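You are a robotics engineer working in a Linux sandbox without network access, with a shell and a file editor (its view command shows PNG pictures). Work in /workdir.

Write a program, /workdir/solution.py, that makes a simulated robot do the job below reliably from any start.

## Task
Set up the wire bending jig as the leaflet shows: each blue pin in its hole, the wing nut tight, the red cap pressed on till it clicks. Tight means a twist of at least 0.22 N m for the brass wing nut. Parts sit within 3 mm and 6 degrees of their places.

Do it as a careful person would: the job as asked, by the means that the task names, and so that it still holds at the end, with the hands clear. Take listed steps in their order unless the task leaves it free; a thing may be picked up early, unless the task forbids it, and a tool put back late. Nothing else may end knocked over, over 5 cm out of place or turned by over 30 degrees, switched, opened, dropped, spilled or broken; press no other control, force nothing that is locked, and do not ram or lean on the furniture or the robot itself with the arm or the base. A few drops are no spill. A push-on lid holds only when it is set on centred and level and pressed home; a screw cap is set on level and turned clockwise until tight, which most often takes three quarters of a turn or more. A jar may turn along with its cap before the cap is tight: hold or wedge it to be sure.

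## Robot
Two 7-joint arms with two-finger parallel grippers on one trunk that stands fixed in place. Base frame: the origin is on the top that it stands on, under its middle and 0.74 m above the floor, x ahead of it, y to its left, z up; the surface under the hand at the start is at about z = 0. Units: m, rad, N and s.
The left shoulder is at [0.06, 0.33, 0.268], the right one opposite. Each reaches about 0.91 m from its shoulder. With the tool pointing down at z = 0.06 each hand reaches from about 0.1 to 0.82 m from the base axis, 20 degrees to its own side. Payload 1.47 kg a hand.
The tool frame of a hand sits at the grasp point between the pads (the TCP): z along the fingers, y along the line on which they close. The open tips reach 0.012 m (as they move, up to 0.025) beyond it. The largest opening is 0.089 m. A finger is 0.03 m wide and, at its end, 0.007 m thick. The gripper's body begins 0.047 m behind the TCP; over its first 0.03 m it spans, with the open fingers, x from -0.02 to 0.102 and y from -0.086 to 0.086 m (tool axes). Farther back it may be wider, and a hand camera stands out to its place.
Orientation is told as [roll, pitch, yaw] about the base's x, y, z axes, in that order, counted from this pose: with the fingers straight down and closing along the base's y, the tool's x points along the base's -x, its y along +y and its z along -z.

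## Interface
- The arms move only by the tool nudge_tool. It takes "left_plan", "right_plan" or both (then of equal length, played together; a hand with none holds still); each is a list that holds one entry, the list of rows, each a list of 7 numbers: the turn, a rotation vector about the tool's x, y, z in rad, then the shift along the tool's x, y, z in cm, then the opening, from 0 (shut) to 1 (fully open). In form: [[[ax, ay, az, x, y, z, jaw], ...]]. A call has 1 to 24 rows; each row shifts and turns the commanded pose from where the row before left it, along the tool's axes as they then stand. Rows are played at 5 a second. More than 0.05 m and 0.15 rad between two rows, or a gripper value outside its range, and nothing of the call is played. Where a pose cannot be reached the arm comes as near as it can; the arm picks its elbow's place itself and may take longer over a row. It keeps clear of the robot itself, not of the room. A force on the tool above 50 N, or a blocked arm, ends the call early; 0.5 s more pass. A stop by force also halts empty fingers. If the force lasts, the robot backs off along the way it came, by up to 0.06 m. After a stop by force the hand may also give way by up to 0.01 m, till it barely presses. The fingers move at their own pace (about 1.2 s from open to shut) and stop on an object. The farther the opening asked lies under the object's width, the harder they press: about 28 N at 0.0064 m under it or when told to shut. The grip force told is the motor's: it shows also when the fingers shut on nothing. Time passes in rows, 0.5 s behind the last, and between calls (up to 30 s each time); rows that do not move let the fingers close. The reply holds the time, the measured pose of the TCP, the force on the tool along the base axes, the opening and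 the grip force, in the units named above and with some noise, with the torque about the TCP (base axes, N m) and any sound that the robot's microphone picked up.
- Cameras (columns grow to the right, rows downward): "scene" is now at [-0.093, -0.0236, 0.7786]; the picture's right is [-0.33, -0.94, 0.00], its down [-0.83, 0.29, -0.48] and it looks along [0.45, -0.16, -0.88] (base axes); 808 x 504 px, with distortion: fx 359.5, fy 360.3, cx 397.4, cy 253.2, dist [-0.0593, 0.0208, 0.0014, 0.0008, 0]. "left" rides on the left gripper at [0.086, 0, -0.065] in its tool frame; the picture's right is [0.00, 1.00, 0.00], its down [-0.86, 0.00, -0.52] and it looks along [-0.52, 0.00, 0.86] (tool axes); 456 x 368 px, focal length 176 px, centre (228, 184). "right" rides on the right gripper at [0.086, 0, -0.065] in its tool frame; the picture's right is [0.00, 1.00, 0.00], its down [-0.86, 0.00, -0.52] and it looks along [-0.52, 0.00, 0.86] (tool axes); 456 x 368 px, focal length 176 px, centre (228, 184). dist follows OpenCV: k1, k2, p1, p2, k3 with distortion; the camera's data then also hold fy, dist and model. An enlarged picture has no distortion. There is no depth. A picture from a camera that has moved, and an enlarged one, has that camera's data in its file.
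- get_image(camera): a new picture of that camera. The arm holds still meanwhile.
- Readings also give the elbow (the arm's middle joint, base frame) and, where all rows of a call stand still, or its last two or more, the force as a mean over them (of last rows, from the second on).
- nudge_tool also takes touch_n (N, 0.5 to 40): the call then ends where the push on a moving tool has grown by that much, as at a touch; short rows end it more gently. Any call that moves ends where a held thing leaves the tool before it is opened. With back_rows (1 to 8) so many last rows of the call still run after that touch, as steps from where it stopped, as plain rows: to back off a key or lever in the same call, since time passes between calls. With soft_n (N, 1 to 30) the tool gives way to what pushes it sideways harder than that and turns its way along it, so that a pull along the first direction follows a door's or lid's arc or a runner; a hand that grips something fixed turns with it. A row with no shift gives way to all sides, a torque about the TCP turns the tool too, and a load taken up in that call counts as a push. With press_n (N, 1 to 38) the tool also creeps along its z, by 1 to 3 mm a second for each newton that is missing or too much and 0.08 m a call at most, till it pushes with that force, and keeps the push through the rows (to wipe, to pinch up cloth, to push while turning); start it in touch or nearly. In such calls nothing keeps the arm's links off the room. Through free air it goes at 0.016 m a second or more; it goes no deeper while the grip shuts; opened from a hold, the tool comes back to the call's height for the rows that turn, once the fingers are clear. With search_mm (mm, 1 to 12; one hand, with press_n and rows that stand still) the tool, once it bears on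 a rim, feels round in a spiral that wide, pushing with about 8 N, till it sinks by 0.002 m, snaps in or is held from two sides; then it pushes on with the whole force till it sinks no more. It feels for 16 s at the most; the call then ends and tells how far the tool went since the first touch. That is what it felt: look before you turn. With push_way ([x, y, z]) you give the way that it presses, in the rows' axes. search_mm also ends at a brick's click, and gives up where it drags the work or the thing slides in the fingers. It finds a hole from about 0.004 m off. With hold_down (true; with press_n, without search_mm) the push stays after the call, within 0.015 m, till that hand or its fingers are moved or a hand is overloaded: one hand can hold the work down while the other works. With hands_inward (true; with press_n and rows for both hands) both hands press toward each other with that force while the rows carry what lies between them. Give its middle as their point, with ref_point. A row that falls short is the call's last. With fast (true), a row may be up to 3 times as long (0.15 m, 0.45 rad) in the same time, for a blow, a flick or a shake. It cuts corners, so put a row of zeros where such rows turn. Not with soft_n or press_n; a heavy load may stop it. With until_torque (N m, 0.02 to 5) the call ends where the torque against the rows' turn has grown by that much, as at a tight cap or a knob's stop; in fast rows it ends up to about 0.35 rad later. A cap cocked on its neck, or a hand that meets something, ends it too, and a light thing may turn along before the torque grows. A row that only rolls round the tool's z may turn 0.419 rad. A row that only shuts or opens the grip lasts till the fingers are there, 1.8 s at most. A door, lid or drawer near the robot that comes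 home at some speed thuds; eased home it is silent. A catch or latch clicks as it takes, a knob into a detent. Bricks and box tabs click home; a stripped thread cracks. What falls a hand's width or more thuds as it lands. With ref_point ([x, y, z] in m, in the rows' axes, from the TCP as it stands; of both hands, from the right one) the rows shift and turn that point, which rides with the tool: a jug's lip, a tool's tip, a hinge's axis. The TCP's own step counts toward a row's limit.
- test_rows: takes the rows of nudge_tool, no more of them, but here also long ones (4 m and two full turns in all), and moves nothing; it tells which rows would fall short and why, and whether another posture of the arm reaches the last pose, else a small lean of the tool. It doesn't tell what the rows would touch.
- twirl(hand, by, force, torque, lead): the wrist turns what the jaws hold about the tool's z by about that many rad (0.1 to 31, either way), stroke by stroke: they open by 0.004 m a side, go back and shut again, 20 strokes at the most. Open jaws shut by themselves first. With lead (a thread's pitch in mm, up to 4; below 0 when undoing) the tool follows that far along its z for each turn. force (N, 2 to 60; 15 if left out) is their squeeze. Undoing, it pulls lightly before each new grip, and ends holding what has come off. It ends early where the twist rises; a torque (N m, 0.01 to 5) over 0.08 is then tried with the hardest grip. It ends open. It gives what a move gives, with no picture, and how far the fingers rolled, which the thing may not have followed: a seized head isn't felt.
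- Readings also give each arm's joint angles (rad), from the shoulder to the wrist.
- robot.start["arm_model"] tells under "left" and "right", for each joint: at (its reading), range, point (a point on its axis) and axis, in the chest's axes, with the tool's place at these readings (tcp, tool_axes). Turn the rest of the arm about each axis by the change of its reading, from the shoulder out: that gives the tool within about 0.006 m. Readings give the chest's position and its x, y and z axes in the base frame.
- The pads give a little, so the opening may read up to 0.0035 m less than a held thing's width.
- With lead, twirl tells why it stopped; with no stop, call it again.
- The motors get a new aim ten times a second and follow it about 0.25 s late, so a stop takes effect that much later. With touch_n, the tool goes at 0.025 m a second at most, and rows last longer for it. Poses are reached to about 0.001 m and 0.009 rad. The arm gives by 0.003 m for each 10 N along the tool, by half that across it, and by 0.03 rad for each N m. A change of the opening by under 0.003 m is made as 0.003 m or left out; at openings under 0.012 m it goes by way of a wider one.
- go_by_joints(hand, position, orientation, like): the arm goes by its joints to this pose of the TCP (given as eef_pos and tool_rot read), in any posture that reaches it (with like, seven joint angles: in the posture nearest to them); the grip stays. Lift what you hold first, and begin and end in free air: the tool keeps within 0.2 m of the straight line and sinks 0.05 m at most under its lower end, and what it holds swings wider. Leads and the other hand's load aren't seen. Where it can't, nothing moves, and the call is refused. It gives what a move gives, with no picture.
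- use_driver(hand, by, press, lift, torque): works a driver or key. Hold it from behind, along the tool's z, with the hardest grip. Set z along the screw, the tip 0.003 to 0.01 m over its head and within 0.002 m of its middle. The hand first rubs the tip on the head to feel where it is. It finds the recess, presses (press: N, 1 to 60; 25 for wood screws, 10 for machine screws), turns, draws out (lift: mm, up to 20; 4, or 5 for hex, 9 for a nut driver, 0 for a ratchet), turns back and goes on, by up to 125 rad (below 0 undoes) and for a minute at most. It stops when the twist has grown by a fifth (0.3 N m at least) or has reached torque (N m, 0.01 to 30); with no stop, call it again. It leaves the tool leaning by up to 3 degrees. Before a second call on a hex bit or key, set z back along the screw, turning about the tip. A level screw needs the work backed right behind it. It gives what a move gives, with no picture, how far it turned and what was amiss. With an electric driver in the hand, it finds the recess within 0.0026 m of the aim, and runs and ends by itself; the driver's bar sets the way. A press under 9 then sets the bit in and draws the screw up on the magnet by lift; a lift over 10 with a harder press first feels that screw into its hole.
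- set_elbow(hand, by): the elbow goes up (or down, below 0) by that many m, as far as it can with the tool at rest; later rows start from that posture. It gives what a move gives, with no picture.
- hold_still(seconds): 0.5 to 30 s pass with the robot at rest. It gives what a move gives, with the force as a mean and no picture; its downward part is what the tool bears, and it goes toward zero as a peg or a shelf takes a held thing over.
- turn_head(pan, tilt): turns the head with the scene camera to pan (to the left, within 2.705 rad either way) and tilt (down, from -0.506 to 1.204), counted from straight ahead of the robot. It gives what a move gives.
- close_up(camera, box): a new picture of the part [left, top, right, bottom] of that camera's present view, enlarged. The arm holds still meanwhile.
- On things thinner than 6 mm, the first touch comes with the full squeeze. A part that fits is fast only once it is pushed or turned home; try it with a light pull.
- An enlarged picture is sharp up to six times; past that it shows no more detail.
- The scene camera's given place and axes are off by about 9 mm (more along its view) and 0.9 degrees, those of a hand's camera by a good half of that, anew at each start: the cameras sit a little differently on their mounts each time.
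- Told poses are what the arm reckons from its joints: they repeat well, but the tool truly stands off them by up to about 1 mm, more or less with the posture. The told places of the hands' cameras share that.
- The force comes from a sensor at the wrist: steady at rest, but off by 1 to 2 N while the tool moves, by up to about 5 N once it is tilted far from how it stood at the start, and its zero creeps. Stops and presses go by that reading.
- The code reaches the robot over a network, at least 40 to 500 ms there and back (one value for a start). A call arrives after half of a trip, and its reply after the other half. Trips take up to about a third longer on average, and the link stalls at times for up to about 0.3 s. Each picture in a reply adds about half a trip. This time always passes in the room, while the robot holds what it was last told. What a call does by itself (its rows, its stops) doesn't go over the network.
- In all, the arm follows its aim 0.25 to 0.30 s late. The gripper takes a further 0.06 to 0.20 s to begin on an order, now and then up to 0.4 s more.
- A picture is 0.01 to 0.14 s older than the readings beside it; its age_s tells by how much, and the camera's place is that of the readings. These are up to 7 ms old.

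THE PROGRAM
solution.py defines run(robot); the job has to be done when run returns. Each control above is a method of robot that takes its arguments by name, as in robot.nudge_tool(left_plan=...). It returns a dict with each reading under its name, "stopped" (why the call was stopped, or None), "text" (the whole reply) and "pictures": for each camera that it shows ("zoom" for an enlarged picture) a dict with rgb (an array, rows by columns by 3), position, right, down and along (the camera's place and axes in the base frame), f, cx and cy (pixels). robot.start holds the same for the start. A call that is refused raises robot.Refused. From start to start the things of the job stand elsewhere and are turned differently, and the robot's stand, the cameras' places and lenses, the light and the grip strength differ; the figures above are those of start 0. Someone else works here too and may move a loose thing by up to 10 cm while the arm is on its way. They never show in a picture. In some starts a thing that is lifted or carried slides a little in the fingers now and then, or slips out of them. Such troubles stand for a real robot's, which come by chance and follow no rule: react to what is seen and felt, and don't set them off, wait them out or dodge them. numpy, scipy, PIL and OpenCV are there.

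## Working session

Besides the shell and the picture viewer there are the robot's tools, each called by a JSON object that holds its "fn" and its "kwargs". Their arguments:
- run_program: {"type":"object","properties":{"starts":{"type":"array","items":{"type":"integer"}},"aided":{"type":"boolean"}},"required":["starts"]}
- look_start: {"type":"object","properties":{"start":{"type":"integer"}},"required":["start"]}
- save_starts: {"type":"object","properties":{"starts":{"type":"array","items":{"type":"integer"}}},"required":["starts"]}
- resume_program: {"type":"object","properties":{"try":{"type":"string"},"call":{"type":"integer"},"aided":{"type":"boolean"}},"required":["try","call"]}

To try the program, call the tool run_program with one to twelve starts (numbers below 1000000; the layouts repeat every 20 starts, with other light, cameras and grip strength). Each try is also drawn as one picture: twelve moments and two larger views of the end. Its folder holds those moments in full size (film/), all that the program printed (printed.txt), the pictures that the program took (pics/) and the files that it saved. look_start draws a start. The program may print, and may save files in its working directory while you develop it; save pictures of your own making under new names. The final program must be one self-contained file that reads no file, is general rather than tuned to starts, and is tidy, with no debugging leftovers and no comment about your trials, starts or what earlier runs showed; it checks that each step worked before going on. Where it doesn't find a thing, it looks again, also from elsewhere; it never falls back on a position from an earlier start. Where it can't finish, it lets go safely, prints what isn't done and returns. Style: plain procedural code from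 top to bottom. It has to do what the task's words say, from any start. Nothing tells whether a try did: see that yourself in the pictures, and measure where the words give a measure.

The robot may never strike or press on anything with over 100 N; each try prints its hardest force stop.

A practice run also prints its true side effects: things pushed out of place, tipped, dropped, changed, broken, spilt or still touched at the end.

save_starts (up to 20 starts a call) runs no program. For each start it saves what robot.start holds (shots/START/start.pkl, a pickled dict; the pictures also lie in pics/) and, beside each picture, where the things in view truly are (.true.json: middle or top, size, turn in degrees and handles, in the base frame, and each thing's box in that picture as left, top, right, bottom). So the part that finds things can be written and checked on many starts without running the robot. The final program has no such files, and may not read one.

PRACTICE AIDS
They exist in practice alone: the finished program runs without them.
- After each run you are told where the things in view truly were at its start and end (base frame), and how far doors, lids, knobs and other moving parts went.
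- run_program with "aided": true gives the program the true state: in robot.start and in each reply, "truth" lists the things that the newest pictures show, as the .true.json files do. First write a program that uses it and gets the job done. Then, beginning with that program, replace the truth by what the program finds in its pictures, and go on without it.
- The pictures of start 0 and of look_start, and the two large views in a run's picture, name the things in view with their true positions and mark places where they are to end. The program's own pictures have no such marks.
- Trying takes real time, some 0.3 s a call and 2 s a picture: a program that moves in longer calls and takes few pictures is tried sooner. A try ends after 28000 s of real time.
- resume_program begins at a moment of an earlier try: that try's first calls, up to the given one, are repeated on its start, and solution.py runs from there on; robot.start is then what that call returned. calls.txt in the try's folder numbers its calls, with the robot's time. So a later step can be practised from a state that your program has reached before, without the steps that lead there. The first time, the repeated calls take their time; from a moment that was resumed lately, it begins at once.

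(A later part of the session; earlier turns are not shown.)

{"fn": "run_program", "kwargs": {"starts": [30,36], "aided": true}}

```text
start 30: the program crashed; ended at 583 s after 316 calls; force stops 0; side effects: jig collar is still touched; picture: runs/023_start30/film.png
truly, at the start (base frame, m): blue forming pin middle [0.376, 0.363, 0.034], turned 27.0 degrees; blue forming pin middle [0.493, 0.271, 0.034], turned -16.0 degrees; blue forming pin middle [0.468, 0.482, 0.006], turned -177.0 degrees; blue forming pin middle [0.494, 0.176, 0.034], turned -40.0 degrees; blue forming pin middle [0.495, 0.223, 0.034], turned 38.0 degrees; large black former middle [0.317, 0.389, 0.022], turned -75.0 degrees; small brass former middle [0.194, 0.156, 0.008], turned -21.0 degrees; yellow stop block middle [0.352, 0.2, 0.029], turned -80.0 degrees; green clamp bar middle [0.174, -0.223, 0.008], turned -92.0 degrees; white pivot collar middle [0.271, -0.09, 0.019], turned 124.0 degrees; bending lever middle [0.45, -0.245, 0.028], turned 0.0 degrees; brass wing nut middle [0.287, -0.261, 0.022], turned -80.0 degrees; red pivot cap middle [0.317, -0.11, 0.022], turned -46.0 degrees; drilled jig plate middle [0.385, 0.03, 0.041], turned -90.0 degrees; bending jig work board middle [0.365, 0.03, 0.014], turned -90.0 degrees; bending jig leaflet middle [0.639, 0.012, 0.133], turned -92.0 degrees
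truly, at the end (base frame, m): blue forming pin middle [0.376, 0.363, 0.034], turned 27.0 degrees; blue forming pin middle [0.493, 0.271, 0.034], turned -16.0 degrees; blue forming pin middle [0.468, 0.482, 0.006], turned -177.0 degrees; blue forming pin middle [0.494, 0.176, 0.034], turned -40.0 degrees; blue forming pin middle [0.495, 0.223, 0.034], turned 38.0 degrees; large black former middle [0.256, 0.373, 0.022], turned -39.0 degrees; large black former middle [0.317, 0.389, 0.022], turned -75.0 degrees; small brass former middle [0.194, 0.156, 0.008], turned -21.0 degrees; yellow stop block middle [0.352, 0.2, 0.029], turned -80.0 degrees; green clamp bar middle [0.325, 0.077, 0.037], turned -90.0 degrees; white pivot collar middle [0.434, -0.05, 0.041], turned 43.0 degrees; bending lever middle [0.45, -0.245, 0.028], turned 0.0 degrees; brass wing nut middle [0.325, 0.09, 0.059], turned 175.0 degrees; red pivot cap middle [0.317, -0.11, 0.022], turned -46.0 degrees; drilled jig plate middle [0.385, 0.03, 0.041], turned -90.0 degrees; bending jig work board middle [0.365, 0.03, 0.014], turned -90.0 degrees
Traceback (most recent call last):
  File "solution.py", line 12, in run
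    do_step(job,kind,job['plate']@place)
    ~~~~~~~^^^^^^^^^^^^^^^^^^^^^^^^^^^^^
  File "<string>", line 27, in g
  File "s12_run.py", line 56, in do_step
  File "<string>", line 27, in g
  File "s11_fit.py", line 162, in fit
  File "<string>", line 27, in g
  File "s11_fit.py", line 32, in insert
  File "<string>", line 29, in g
  File "<string>", line 53, in <lambda>
TypeError: 'NoneType' object is not subscriptable

start 36: the program crashed; ended at 474 s after 281 calls; force stops 0; side effects: jig lever is still touched; picture: runs/023_start36/film.png
truly, at the start (base frame, m): blue forming pin middle [0.39, 0.154, 0.034], turned 14.0 degrees; blue forming pin middle [0.489, 0.264, 0.034], turned -21.0 degrees; blue forming pin middle [0.491, 0.378, 0.034], turned -43.0 degrees; blue forming pin middle [0.401, 0.187, 0.034], turned -112.0 degrees; blue forming pin middle [0.409, 0.111, 0.034], turned 138.0 degrees; large black former middle [0.222, 0.074, 0.022], turned 78.0 degrees; large black former middle [0.235, 0.148, 0.022], turned -90.0 degrees; small brass former middle [0.325, 0.147, 0.022], turned 170.0 degrees; yellow stop block middle [0.307, 0.35, 0.029], turned -151.0 degrees; green clamp bar middle [0.276, -0.333, 0.022], turned -50.0 degrees; white pivot collar middle [0.393, -0.398, 0.019], turned -152.0 degrees; bending lever middle [0.45, -0.295, 0.028], turned 0.0 degrees; brass wing nut middle [0.172, -0.282, 0.008], turned 64.0 degrees; red pivot cap middle [0.351, -0.285, 0.022], turned 83.0 degrees; drilled jig plate middle [0.385, -0.02, 0.041], turned -90.0 degrees; bending jig work board middle [0.365, -0.02, 0.014], turned -90.0 degrees
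truly, at the end (base frame, m): blue forming pin middle [0.39, 0.154, 0.034], turned 14.0 degrees; blue forming pin middle [0.489, 0.264, 0.034], turned -21.0 degrees; blue forming pin middle [0.491, 0.378, 0.034], turned -43.0 degrees; blue forming pin middle [0.401, 0.187, 0.034], turned -112.0 degrees; blue forming pin middle [0.409, 0.111, 0.034], turned 138.0 degrees; large black former middle [0.222, 0.074, 0.022], turned 78.0 degrees; large black former middle [0.235, 0.148, 0.022], turned -90.0 degrees; small brass former middle [0.325, 0.147, 0.022], turned 170.0 degrees; yellow stop block middle [0.307, 0.35, 0.029], turned -151.0 degrees; green clamp bar middle [0.325, 0.026, 0.038], turned -90.0 degrees; white pivot collar middle [0.435, -0.1, 0.041], turned 63.0 degrees; bending lever middle [0.359, -0.1, 0.052], turned -90.0 degrees; brass wing nut middle [0.199, -0.263, 0.009], turned 40.0 degrees; red pivot cap middle [0.351, -0.285, 0.022], turned 83.0 degrees; drilled jig plate middle [0.385, -0.02, 0.041], turned -90.0 degrees; bending jig work board middle [0.365, -0.02, 0.014], turned -90.0 degrees
Traceback (most recent call last):
  File "solution.py", line 12, in run
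    do_step(job,kind,job['plate']@place)
    ~~~~~~~^^^^^^^^^^^^^^^^^^^^^^^^^^^^^
  File "<string>", line 27, in g
  File "s12_run.py", line 56, in do_step
  File "<string>", line 27, in g
  File "s11_fit.py", line 162, in fit
  File "<string>", line 27, in g
  File "s11_fit.py", line 32, in insert
  File "<string>", line 29, in g
  File "<string>", line 53, in <lambda>
TypeError: 'NoneType' object is not subscriptable
```

```bash
cd /workdir && ls -la . src dev && wc -l src/*.py
```

```text
.:
total 64
drwxr-xr-x  9 agent agent  4096 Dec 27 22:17 .
drwxr-xr-x 22 root  root   4096 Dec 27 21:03 ..
drwxr-xr-x  2 agent agent  4096 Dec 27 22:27 data
drwxr-xr-x  3 agent agent  4096 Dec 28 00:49 dev
drwxr-xr-x  2 agent agent  4096 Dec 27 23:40 pics
drwxr-xr-x 50 agent agent  4096 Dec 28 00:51 runs
drwxr-xr-x 22 agent agent  4096 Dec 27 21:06 shots
-rw-r--r--  1 agent agent   511 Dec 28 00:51 solution.py
drwxr-xr-x  2 agent agent  4096 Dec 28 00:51 src
drwxr-xr-x  3 agent agent  4096 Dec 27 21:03 start0
-rw-r--r--  1 agent agent 17542 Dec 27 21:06 truth20.txt

dev:
total 317836
drwxr-xr-x 3 agent agent      4096 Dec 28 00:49 .
drwxr-xr-x 9 agent agent      4096 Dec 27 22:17 ..
drwxr-xr-x 2 agent agent      4096 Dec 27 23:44 __pycache__
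-rw-r--r-- 1 agent agent      1262 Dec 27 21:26 base.py
-rw-r--r-- 1 agent agent       202 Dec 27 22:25 both.sh
-rw-r--r-- 1 agent agent      2150 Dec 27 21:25 cal.pkl
-rw-r--r-- 1 agent agent 325275337 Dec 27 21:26 fits.pkl
-rw-r--r-- 1 agent agent      1971 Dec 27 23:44 harness.py
-rw-r--r-- 1 agent agent      4907 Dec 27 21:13 lib.py
-rw-r--r-- 1 agent agent       569 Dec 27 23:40 m.py
-rw-r--r-- 1 agent agent       742 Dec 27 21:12 mont.py
-rw-r--r-- 1 agent agent       687 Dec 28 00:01 off.py
-rw-r--r-- 1 agent agent      1547 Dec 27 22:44 recal.py
-rw-r--r-- 1 agent agent       619 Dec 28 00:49 rv.py
-rw-r--r-- 1 agent agent       909 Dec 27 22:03 sol_survey.py
-rw-r--r-- 1 agent agent      1243 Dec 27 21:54 t1.py
-rw-r--r-- 1 agent agent      1208 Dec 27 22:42 t10.py
-rw-r--r-- 1 agent agent      1473 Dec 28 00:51 t11.py
-rw-r--r-- 1 agent agent      1362 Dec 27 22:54 t12.py
-rw-r--r-- 1 agent agent       419 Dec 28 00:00 t13.py
-rw-r--r-- 1 agent agent       978 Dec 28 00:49 t14.py
-rw-r--r-- 1 agent agent       713 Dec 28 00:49 t15.py
-rw-r--r-- 1 agent agent       759 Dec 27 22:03 t2.py
-rw-r--r-- 1 agent agent      1637 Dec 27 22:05 t3.py
-rw-r--r-- 1 agent agent      1004 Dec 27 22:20 t4.py
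-rw-r--r-- 1 agent agent      1144 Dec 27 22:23 t5.py
-rw-r--r-- 1 agent agent       946 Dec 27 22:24 t6.py
-rw-r--r-- 1 agent agent      1116 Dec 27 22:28 t7.py
-rw-r--r-- 1 agent agent       781 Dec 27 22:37 t8.py
-rw-r--r-- 1 agent agent      1057 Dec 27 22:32 t9.py
-rw-r--r-- 1 agent agent      2451 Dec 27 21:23 t_cal.py
-rw-r--r-- 1 agent agent      1545 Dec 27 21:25 t_cal2.py
-rw-r--r-- 1 agent agent      3118 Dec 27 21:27 t_dims.py
-rw-r--r-- 1 agent agent      1226 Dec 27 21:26 t_fit.py
-rw-r--r-- 1 agent agent      3236 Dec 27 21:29 t_fix.py
-rw-r--r-- 1 agent agent      4692 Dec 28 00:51 trace.py
-rw-r--r-- 1 agent agent      4910 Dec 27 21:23 v_geom.py
-rw-r--r-- 1 agent agent      2944 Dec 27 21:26 v_parts.py
-rw-r--r-- 1 agent agent     12036 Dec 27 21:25 v_pic.py
-rw-r--r-- 1 agent agent      6386 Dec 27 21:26 v_search.py

src:
total 128
drwxr-xr-x 2 agent agent  4096 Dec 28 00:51 .
drwxr-xr-x 9 agent agent  4096 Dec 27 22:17 ..
-rw-r--r-- 1 agent agent  6118 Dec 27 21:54 s01_geom.py
-rw-r--r-- 1 agent agent  8807 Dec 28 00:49 s02_jig.py
-rw-r--r-- 1 agent agent 12414 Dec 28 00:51 s03_pic.py
-rw-r--r-- 1 agent agent  8106 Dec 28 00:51 s04_search.py
-rw-r--r-- 1 agent agent  8473 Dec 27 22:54 s05_arm.py
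-rw-r--r-- 1 agent agent  6911 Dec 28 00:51 s06_move.py
-rw-r--r-- 1 agent agent  8329 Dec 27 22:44 s07_look.py
-rw-r--r-- 1 agent agent  7140 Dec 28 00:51 s08_survey.py
-rw-r--r-- 1 agent agent  9655 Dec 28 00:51 s09_plan.py
-rw-r--r-- 1 agent agent  7855 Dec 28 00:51 s10_handle.py
-rw-r--r-- 1 agent agent  8746 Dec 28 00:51 s11_fit.py
-rw-r--r-- 1 agent agent  2343 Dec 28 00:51 s12_run.py
  155 src/s01_geom.py
  145 src/s02_jig.py
  227 src/s03_pic.py
  137 src/s04_search.py
  166 src/s05_arm.py
  143 src/s06_move.py
  158 src/s07_look.py
  140 src/s08_survey.py
  168 src/s09_plan.py
  156 src/s10_handle.py
  177 src/s11_fit.py
   62 src/s12_run.py
 1834 total
```

```bash
cd /workdir && cat solution.py && cat dev/trace.py && cat dev/harness.py
```

```text
import sys; sys.path.insert(0,'/workdir/dev')
from harness import *
load(globals())
exec(open('/workdir/dev/trace.py').read())
def run(robot):
    robot=Proxy(robot); job=new_job(robot); JOB[0]=job
    try:
        get_bearings(job); survey(job)
        for name,kind,place in STEPS:
            if kind not in('bar','nut','collar','lever','cap'): continue
            snap(); say('==',name)
            do_step(job,kind,job['plate']@place)
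        for h in HANDS: park(job,h)
    finally:
        robot.save()
# wraps functions of the program with logging
JOB=[None]; _draw=drawer(globals()); _n=[0]; _depth=[0]
def calls(): return len(JOB[0]['robot'].log)
def last_truth():
    for n,k,r in JOB[0]['robot'].log[::-1]:
        if isinstance(r,dict) and r.get('truth'): return r['truth']
    return []
def truth_near(kind,at):
    ts=[t for t in last_truth() if NAME.get(t['name'])==kind]
    if not ts: return None
    t=min(ts,key=lambda t:length(np.array(t['centre'])-at)); return '%s t%s y%s'%(((np.array(t['centre'])-at)/MM).round(1),t.get('tilt',0),t.get('yaw'))
def centre(kind,F):
    c=apply(F,PARTS[kind]['corners']); return (c.min(0)+c.max(0))/2
def tilt_of(F): return np.degrees(angle_between(F[:3,2],UP))
def shot(tag,model,frames,views):
    ims=[]
    for v in views:
        im=None
        for F,c in zip(frames,((255,0,255),(0,255,0))): im=_draw(model,F,v,1,im,c)
        ims.append(im)
    cv2.imwrite('d%03d_%s.jpg'%(calls(),tag.replace(' ','_')),np.hstack(ims)[...,::-1])
def kind_of(model): return next((k for k,m in PARTS.items() if m is model),'?')
def wrap(name,after):
    f=globals()[name]
    def g(*a,**k):
        t=time.time(); _depth[0]+=1
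        try: r=f(*a,**k)
        finally: _depth[0]-=1
        m=after(r,*a,**k)
        if m is not None: say('#%d'%calls(),' '*_depth[0]+name,m,'%.0fs'%(time.time()-t) if time.time()-t>5 else '')
        return r
    globals()[name]=g
def _lik(r,model,frame,views):
    who=sys._getframe(2).f_code.co_name
    if who in('spot_parts','survey','pick') or (who=='locate' and len(views)==1): return None
    shot(who+'_'+kind_of(model),model,[frame],views); return '%s %s %.2f'%(who,kind_of(model),r)
wrap('likeness',_lik)
wrap('survey',lambda r,job,*a:[p['kind'] for p in job['parts'] if p['frame'] is None])
wrap('inspect',lambda r,job,p:(p['kind'],r) if not r else '%s at %s tilt %.0f truth %s'%(p['kind'],p['frame'][:3,3].round(3),tilt_of(p['frame']),truth_near(p['kind'],centre(p['kind'],p['frame']))))
wrap('plan_move',lambda m,job,p,*a:'FAIL' if not m else '%s w%.0f cost %.1f lean %.0f,%.0f rest %s'%(m['hand'],m['grip']['width']/MM,m['cost'],180-tilt_of(m['source']@m['tool']),180-tilt_of(m['target']@m['tool']),m['rest']))
wrap('pick',lambda r,job,p,m:'%s open %.1f grip %.0f hold %s'%(r,opening_of(job,m['hand'])/MM,job['now'][m['hand']+'_gripper_force'],(job[m['hand']]['hold'][:3,3]/MM).round(1) if r else ''))
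def _hold(r,job,h,*a):
    if r and job[h]['held'] is not None and np.abs(job[h]['hold'][1,3])<0.001 and _depth[0]>5: return None
    a=job[h]
    if a['held'] is None: return r
    F=tool_of(job,h)@a['hold']; return '%s hold %s tilt %.1f truth %s'%(r,(a['hold'][:3,3]/MM).round(1),tilt_of(F),truth_near(a['held']['kind'],centre(a['held']['kind'],F)))
wrap('check_hold',_hold)
wrap('plate_shift',lambda r,job,h,t:'%s %.2f'%(((apply(r,t)-t)/MM).round(1),np.degrees(turn_of(r[:3,:3])[2])))
wrap('travel',lambda r,job,h,*a:None if r else h+' failed')
wrap('line_up',lambda r,*a:None if r is not None else 'failed')
wrap('handiest',lambda r,*a:None if r is not None else 'none')
wrap('insert',lambda r,job,h,*a:'failed' if r is None else 'over %.1f'%(height_over(job,h,r)/MM))
wrap('press',lambda r,job,h,*a,**k:state(job,h)+' '+r['text'].split('\n')[-1][:200] if 'search_mm' in k else None)
for _f in ('set_down','do_step'): wrap(_f,lambda r,*a:r)
wrap('fit',lambda r,job,h,place:'%s'%r)
def _agr(r,model,frame,views):
    who=sys._getframe(2).f_code.co_name
    if who in('likeness','merit','<lambda>'): return None
    shot(who+'_'+kind_of(model),model,[frame],views); return '%s %s %.0f/%.0f'%(who,kind_of(model),*r)
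def _set(r,model,frame,views,tol):
    who=sys._getframe(2).f_code.co_name
    if who=='locate' or (who=='check_hold' and tol[0]>0.1 ): return None
    shot(who+'_'+kind_of(model),model,[r[0]],views); return '%s %s %.2f d%s a%.1f'%(who,kind_of(model),r[1],((r[0]-frame)[:3,3]/MM).round(1),np.degrees(turn_apart(model,r[0],frame)))
wrap('settle',_set)
for _f in ('screw_down','press_home','make_room','sweep','finish'): wrap(_f,lambda r,*a:r)
import gzip
def snap():
    job=JOB[0]; j={k:v for k,v in job.items() if k not in('robot','now')}
    pickle.dump(j,gzip.open('job%d.pkz'%calls(),'wb',1)); say('#%d snap'%calls())
def unsnap(robot,path):
    job=pickle.load(gzip.open('/workdir/runs/'+path+'.pkz')); job['robot']=robot; job['now']=robot.start; JOB[0]=job; return job
def state(job,h):
    n=job['now']; return 'z %.1f F %s T %s open %.1f j7 %.2f %s'%((tool_of(job,h)[2,3]-PLATE_TOP)/MM,n[h+'_contact_force'],n[h+'_wrist_torque'],opening_of(job,h)/MM,joints_of(job,h)[6],[l[:150] for l in n['text'].split('\n') if 'sound' in l.lower() or 'click' in l.lower() or 'heard' in l.lower()])
import pickle,time,sys,os
SECTIONS=sorted(f for f in os.listdir('/workdir/src') if f.startswith('s') and f.endswith('.py'))
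def load(G,upto=99):
    for f in SECTIONS:
        if int(f[1:3])<=upto: exec(compile(open('/workdir/src/'+f).read(),f,'exec'),G)
    G['np'].set_printoptions(precision=3,suppress=True,linewidth=170)
class Proxy:
    def __init__(s,robot): s._r=robot; s.start=robot.start; s.Refused=robot.Refused; s.log=[]
    def __getattr__(s,name):
        def f(**k):
            try: r=getattr(s._r,name)(**k)
            except s.Refused as e:
                s.log.append((name,k,str(e))); say('REFUSED',name,str(e)[:300]); raise
            s.log.append((name,k,r))
            if r.get('stopped'): say('  stop #%d'%len(s.log),name,r['stopped'].split(';')[0][8:130])
            return r
        return f
    def save(s): pickle.dump((s.start,s.log),open('log.pkl','wb'))
_out=[None]
def say(*a):
    if _out[0] is None: _out[0]=open('out.txt','w')
    print(*a,file=_out[0],flush=True)
NAME={'blue forming pin':'pin','large black former':'black former','small brass former':'brass former','white pivot collar':'collar','red pivot cap':'cap','yellow stop block':'block','green clamp bar':'bar','brass wing nut':'nut','bending lever':'lever'}
def drawer(G):
    np,cv2=G['np'],G['cv2']
    def draw(model,frame,view,scale=2,img=None,colour=(255,0,255)):
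        if img is None: img=cv2.resize(np.clip((view['colours']-10)*(130/view['colours'].mean()),0,255).astype(np.uint8),None,fx=scale,fy=scale,interpolation=cv2.INTER_CUBIC)
        if frame is None: return img
        i,o=G['visible_edges'](model,G['apply'](G['inverse'](frame),view['camera'][:3,3]))
        P=G['apply'](frame,model['at'][i]); k=G['unblocked'](view,P)
        for p,oo in zip(G['project'](view,P)[k],o[k]):
            cv2.circle(img,tuple(int(v) for v in np.clip((p+.5)*scale-.5,-999,9999)*16),12,colour if oo else (0,255,255),-1,cv2.LINE_AA,4)
        return img
    return draw
```

```bash
cd /workdir && cat src/s01_geom.py src/s02_jig.py
```

```text
"""Set up the wire bending jig as its leaflet shows, with either hand, one part at a time."""

from functools import lru_cache

import cv2
import numpy as np
from scipy.optimize import least_squares
from scipy.spatial import ConvexHull, cKDTree
from scipy.spatial.transform import Rotation

MM = 0.001
UP = np.array([0.0, 0.0, 1.0])
HANDS = ("left", "right")


# ---------------------------------------------------------------- poses (4 x 4, singly or in stacks)

def turn(vector):
    return Rotation.from_rotvec(vector).as_matrix()


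def turn_of(matrix):
    return Rotation.from_matrix(matrix).as_rotvec()


def about(axis, angle):
    return turn(np.multiply.outer(angle, np.eye(3)["xyz".index(axis)]))


def pose(place=(0, 0, 0), axes=np.eye(3)):
    frame = np.zeros(np.broadcast_shapes(np.shape(place)[:-1], np.shape(axes)[:-2]) + (4, 4))
    frame[..., :3, :3], frame[..., :3, 3], frame[..., 3, 3] = axes, place, 1
    return frame


def inverse(frame):
    return pose(-frame[:3, :3].T @ frame[:3, 3], frame[:3, :3].T)


def apply(frame, points):
    turned = np.asarray(points) @ np.swapaxes(frame[..., :3, :3], -1, -2)
    return turned + (frame[:3, 3] if frame.ndim == 2 else frame[:, None, :3, 3])


def shifted(frame, by):
    return pose(frame[..., :3, 3] + by, frame[..., :3, :3])


def length(vector):
    return np.linalg.norm(vector, axis=-1)


def unit(vector):
    return vector / np.maximum(length(vector), 1e-12)[..., None]


def apart(a, b):
    return length(a[..., :3, 3] - b[..., :3, 3])


def angle_between(a, b):
    return np.arccos(np.clip((unit(a) * unit(b)).sum(-1), -1, 1))


def ramp(values, low, high):
    return np.clip((values - low) / (high - low), 0, 1)


def grid(*ticks):
    return np.stack(np.meshgrid(*ticks, indexing="ij"), -1).reshape(-1, len(ticks)).astype(float)


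def sphere_points(count):
    index = np.arange(count) + 0.5
    z, around = 1 - 2 * index / count, np.pi * (1 + 5 ** 0.5) * index
    return np.c_[np.sqrt(1 - z * z) * np.cos(around), np.sqrt(1 - z * z) * np.sin(around), z]


# ---------------------------------------------------------------- convex solids (sizes given in mm)

def box(xs, ys, zs, bevel=0.0):
    corners = [grid(*[(a, b) if i == full else (a + bevel, b - bevel) for i, (a, b) in enumerate((xs, ys, zs))])
               for full in range(3)]
    return np.unique(np.vstack(corners), axis=0) * MM


def circle(radius, z, x=0.0, y=0.0, count=32):
    around = np.arange(count) * 2 * np.pi / count
    return np.c_[x + radius * np.cos(around), y + radius * np.sin(around), np.full(count, z)] * MM


def rod(radius, low, high, bevel=0.0, x=0.0, y=0.0):
    levels = [(radius - bevel, low), (radius, low + bevel), (radius, high - bevel), (radius - bevel, high)]
    return np.vstack([circle(r, z, x, y) for r, z in levels])


def faces(corners):
    return np.unique(ConvexHull(corners).equations.round(7), axis=0)


def skin(corners, spacing):
    """Points over the edges and face diagonals of a solid, about spacing (m) apart."""
    ends = np.unique(np.sort(ConvexHull(corners).simplices[:, [0, 1, 1, 2, 2, 0]].reshape(-1, 2)), axis=0)
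    points = np.vstack([corners] + [np.linspace(a, b, int(length(b - a) / spacing) + 2) for a, b in corners[ends]])
    return points[np.unique(np.round(points * 2 / spacing), axis=0, return_index=True)[1]]


def ray_spans(planes, points, directions):
    """Where each ray enters and leaves a solid, shrunk a trifle."""
    depth = points @ planes[:, :3].T + planes[:, 3] + 0.05 * MM
    rate = directions @ planes[:, :3].T
    reach = -depth / np.where(np.abs(rate) < 1e-9, 1e-9, rate)
    return np.where(rate <= -1e-9, reach, -9).max(1), np.where(rate > -1e-9, reach, 9).min(1)


def shape(solids, bores=(), plain=(), spacing=1.5):
    """Edge samples of a union of solids. A bore's rim is (radius, z, x, y, facing, solid);
    the solids listed in plain lack the part's paint."""
    rows = []
    for number, corners in enumerate(solids):
        hull = ConvexHull(corners)
        for face, others in enumerate(hull.neighbors):
            for opposite, other in enumerate(others):
                n1, n2 = hull.equations[face, :3], hull.equations[other, :3]
                if other < face or n1 @ n2 > 0.9999:
                    continue
                a, b = corners[np.delete(hull.simplices[face], opposite)]
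                count = max(1, round(length(b - a) / (spacing * MM)))
                rows += [[*(a + (b - a) * (k + 0.5) / count), *unit(b - a), *n1, *n2,
                          n1 @ n2 < 0.8, number, length(b - a) / count] for k in range(count)]
    for radius, z, x, y, facing, number in bores:
        for point in circle(radius, z, x, y, 20):
            along = unit(np.cross(UP, point - np.array([x, y, z]) * MM))
            rows.append([*point, *along, *(UP * facing), *(UP * facing), True, number, radius * MM * np.pi / 10])
    rows = np.array(rows, float)
    owner = rows[:, 13].astype(int)
    return dict(solids=solids, planes=[faces(corners) for corners in solids], plain=plain,
                at=rows[:, 0:3], along=rows[:, 3:6], n1=rows[:, 6:9], n2=rows[:, 9:12], sharp=rows[:, 12] > 0,
                owner=owner, length=rows[:, 14], painted=~np.isin(owner, plain),
                skin=np.vstack([skin(corners, 6 * MM) for corners in solids]), corners=np.vstack(solids),
                radius=length(np.vstack(solids)).max())


def visible_edges(model, eye):
    """The edge samples seen from eye, and which of them border on the background."""
    toward = unit(eye - model["at"])
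    front1, front2 = (model["n1"] * toward).sum(1) > 0, (model["n2"] * toward).sum(1) > 0
    index = np.flatnonzero((front1 != front2) | (front1 & model["sharp"]))
    seen, outline = np.ones(len(index), bool), (front1 != front2)[index]
    for number, planes in enumerate(model["planes"] if len(model["planes"]) > 1 else []):
        enter, leave = ray_spans(planes, model["at"][index], toward[index])
        hit = (enter < leave) & (model["owner"][index] != number)
        seen &= ~(hit & (leave > 0))
        outline &= ~hit
    return index[seen], outline[seen]


# ---------------------------------------------------------------- the jig, from the middle of the plate's top

def hole(row, column):
    """A place of the plate's grid as the leaflet shows it from above: rows from the back, columns from the left."""
    return np.array([60 - 30 * row, 90 - 30 * column, 0]) * MM


HOLE_RADIUS = 6.35 * MM
HOLES = np.array([hole(row, column) for row in range(5) for column in range(5) if (row, column) != (4, 1)])
BLANKS = np.array([hole(row + 0.5, column + 0.5) for row in range(4) for column in range(4)]
                  + [hole(row, 5) for row in range(5)])
STUD = hole(4, 1)
POST = np.array([50, -80, 0]) * MM
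PLATE_TOP, BOARD_TOP = 36 * MM, 14 * MM
FIXTURES = [
    box((-80, 80), (-110, 110), (-22, 0)),                      # plate
    box((-170, 130), (-430, 430), (-36, -22)),                  # board
    rod(6, 0, 31, 1.2, 50, -80), rod(4, 0, 21, 0.5, -60, 60),   # post and stud
    box((-67, -53), (-92, -68), (0, 10)), box((-67, -53), (-92, -87), (0, 17)),
    box((-67, -53), (-73, -68), (0, 17)),                       # cradle of the lever
    box((-96, -80), (-50, 50), (-22, -14)), box((80, 96), (-50, 50), (-22, -14)),
    box((-50, 50), (-122, 122), (-22, -14)),                    # cleats
    box((48, 82), (168, 402), (-22, -8)), box((-132, -98), (238, 302), (-22, -8)),
    box((-132, -98), (-247, -183), (-22, -8)),                  # racks
    box((40, 90), (-231, -221), (-22, -14)), box((40, 90), (-320, -310), (-22, -14)),   # rests of the lever
    box((360, 560), (-1100, 1100), (-36, 1500)),                # wall behind the bench
]
LABEL = box((-167, -147), (-51, 51), (-23, -22))
LEAFLET = shape([box((0, 4), (-210, 210), (0, 302))], spacing=5)


# ---------------------------------------------------------------- the parts

def ring(radius, height):
    rims = [(r, side * z, 0, 0, side, 0) for side in (1, -1) for r, z in ((7.2, height / 2), (6.35, height / 2 - 0.85))]
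    return shape([rod(radius, -height / 2, height / 2, 0.5)], rims)


def wing(side):
    outline = [(5.3, -5.1), (17.2, 0), (20.1, 5.4), (20, 11.8), (16.2, 14.9), (12, 14), (9.9, 10), (6.3, 3.5)]
    return np.array([(side * x, y, z) for x, z in outline for y in (-1.8, 1.8)]) * MM


def grip(axis, width, patch, spare=10, cost=0.0, whole=False):
    """A way to hold a part: the line the pads close on, its width there, the points that they can bear on (or must,
    if whole) and how much wider they open beforehand (mm)."""
    return dict(axis=unit(np.array(axis, float)), width=width * MM, opening=(width + spare) * MM, patch=patch * MM, cost=cost, whole=whole)


def ticks(half, middle=0.0):
    return middle + np.linspace(-half, half, int(half) + 1)


def across(radius, half, middle=0.0):
    return grip((0, 1, 0), 2 * radius, grid([0], [0], ticks(half, middle)))


def by_faces(radius, height):
    return grip((0, 0, 1), height, circle(radius, 0, count=24) / MM, cost=1.0)


UPRIGHT, ON_SIDE, ON_FLANK = np.eye(3), about("y", np.pi / 2), about("x", np.pi / 2)
# On a flat top the nut rolls onto a wing; with its hub in the lever's cradle it stays level.
CRADLED = pose(np.array([-56.5, -80, 19.7]) * MM, about("z", -np.pi / 2) @ ON_FLANK)
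PARTS = {
    "block": dict(shape([box((-8.9, 8.9), (-23.8, 23.8), (-8.9, 8.9))] + [rod(6, -21, -8.9, 1.2, 0, y) for y in (-15, 15)],
                        plain=(1, 2)),
                  paint="yellow", symmetry="half", rests=(UPRIGHT, ON_SIDE),
                  grips=[grip((1, 0, 0), 18, grid([0], ticks(12), ticks(8)), spare=12),
                         grip((0, 1, 0), 48, grid(ticks(8), [0], ticks(8)), spare=14, cost=0.5)]),
    "lever": dict(shape([rod(14, -6, 6, 0.5, 143.5), box((18.5, 131.5), (-6, 6), (-5, 5.5)),
                         box((-21.5, 21.5), (-8.75, 8.75), (-6, 6), 2)],
                        [(7.2, 6 * side, 143.5, 0, side, 0) for side in (1, -1)], plain=(0, 1), spacing=2.5),
                  paint="red", symmetry="flat", rests=(UPRIGHT,),
                  grips=[grip((0, 1, 0), 12, grid(ticks(12, 85), [0], ticks(5)), spare=14)]),
    "pin": dict(shape([rod(6, -20, 20, 1.5)]), paint="blue", symmetry="ends", rests=(UPRIGHT, ON_SIDE), grips=[across(6, 18.5)]),
    "black former": dict(ring(15, 16), paint="black", symmetry="ends", rests=(UPRIGHT, ON_SIDE), grips=[across(15, 7.5), by_faces(11, 16)]),
    "brass former": dict(ring(11, 16), paint="brass", symmetry="ends", rests=(UPRIGHT, ON_SIDE), grips=[across(11, 7.5), by_faces(9, 16)]),
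    "collar": dict(ring(13, 10), paint="white", symmetry="ends", rests=(UPRIGHT, ON_SIDE), grips=[across(13, 4.5), by_faces(10, 10)]),
    "cap": dict(shape([np.vstack([circle(10.6, -8), circle(11, -7.6), circle(11, 4.2), circle(7.5, 6.4), circle(3, 7.8)])],
                      [(7.7, -8, 0, 0, -1, 0), (6.1, -6.4, 0, 0, -1, 0)]),
                paint="red", symmetry="round", rests=(UPRIGHT, ON_SIDE), grips=[across(11, 5.7, -1.8), by_faces(3, 16)]),
    "bar": dict(shape([box((-25.9, 25.9), (-9.9, 9.9), (-6.4, 6.4)), rod(6, -16.4, -6.4, 1.2, 16, 0)],
                      [(4.5, side * 6.4, -14, 0, side, 0) for side in (1, -1)], plain=(1,)),
                paint="green", symmetry="none", rests=(about("y", -0.26), ON_FLANK),
                grips=[grip((0, 1, 0), 20, grid(ticks(12), [0], ticks(6)), spare=12),
                       grip((1, 0, 0), 52, grid([0], ticks(9), ticks(6)), spare=14, cost=0.5)]),
    "nut": dict(shape([rod(8.4, -6, 6, 0.5), wing(1), wing(-1)], [(5, side * 6, 0, 0, side, 0) for side in (1, -1)]),
                paint="brass", symmetry="half", rests=(UPRIGHT, CRADLED),
                grips=[grip((0, 1, 0), 17, grid([0], [0], ticks(5.5))),
                       grip((1, 0, 0), 40, grid([0], [-1.5, 1.5], ticks(3, 8.6)), spare=16),
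                       grip((0, 0, 1), 21, grid(ticks(13), [0], [4.4]), spare=12, whole=True)]),
}

# The leaflet's steps in their order: a name, the kind of part and its pose on the plate.
PIN_HOLES = [(0, 2), (1, 1), (1, 3), (2, 4), (3, 3)]
STEPS = [("yellow stop block", "block", pose(hole(1.5, 0) + 9 * MM * UP, about("z", np.pi / 2))),
         ("green clamp bar", "bar", pose(STUD + np.array([0, -14, 6.4]) * MM, about("z", -np.pi / 2))),
         ("wing nut", "nut", pose(STUD + 18.8 * MM * UP)),
         *[(f"pin in row {row + 1}, column {column + 1}", "pin", pose(hole(row, column) + 4 * MM * UP)) for row, column in PIN_HOLES],
         ("far black former", "black former", pose(hole(1, 3) + 8 * MM * UP)),
         ("brass former", "brass former", pose(hole(2, 4) + 8 * MM * UP)),
         ("near black former", "black former", pose(hole(3, 3) + 8 * MM * UP)),
         ("white collar", "collar", pose(POST + 5 * MM * UP)),
         ("lever", "lever", pose(POST + np.array([-143.5, 0, 16]) * MM)),
         ("red cap", "cap", pose(POST + 30 * MM * UP))]


# ---------------------------------------------------------------- the gripper, in the tool's frame

WIDEST = 89 * MM
LENS = pose(np.array([86, 0, -64.5]) * MM, about("y", -0.5445) @ about("z", np.pi / 2))
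BODY = [np.vstack([box((-20, 20), (-53, 53), (-100, -47)), box((-38, 38), (-38, 38), (-150, -110))]),
        box((-57, -20), (-30, 30), (-138, -95)), box((66, 102), (-16, 16), (-85, -47)),
        np.vstack([box((66, 90), (-14, 14), (-85, -75)), box((30, 45), (-14, 14), (-150, -125))]),
        circle(46, -150, count=10).tolist() + circle(46, -200, count=10).tolist()]


def fingertip(opening):
    """How far the tips reach beyond the TCP."""
    return np.sqrt((55 * MM) ** 2 - (opening / 2 - 9 * MM) ** 2) - 30 * MM


def finger_solids(opening):
    """The two pads, then the links behind them."""
    inner, tip = opening / MM / 2, fingertip(opening) / MM
    bone = [(inner, tip - 46), (inner, tip - 12), (inner + 7, tip - 6), (inner + 16, tip - 16), (inner + 18, tip - 38), (inner + 33, tip - 58)]
    knuckle = [(inner + 5, tip - 46), (inner + 33, tip - 58), (51 + 0.8 * inner, -50 - 0.56 * inner), (35, -95), (10, -75)]
    solids = [box((-15, 15), (inner, inner + 7), (tip - 40, tip))]
    solids += [np.array([(x, y, z) for y, z in outline for x in (-half, half)]) * MM for outline, half in ((bone, 9), (knuckle, 14))]
    return [solid * [1, side, 1] for solid in solids for side in (1, -1)]


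@lru_cache(None)
def gripper_points(*openings):
    """Points over the gripper at these openings, and the room (m) that each needs under it."""
    pads, links = [], [skin(np.array(solid), 14 * MM) for solid in BODY]
    for opening in openings:
        solids = finger_solids(opening)
        pads += [skin(solid, 7 * MM) for solid in solids[:2]]
        links += [skin(solid, 12 * MM) for solid in solids[2:]]
    pads, links = np.vstack(pads), np.vstack(links)
    return np.vstack([pads, links]), np.r_[np.full(len(pads), 1.3 * MM), np.full(len(links), 3 * MM)]
```

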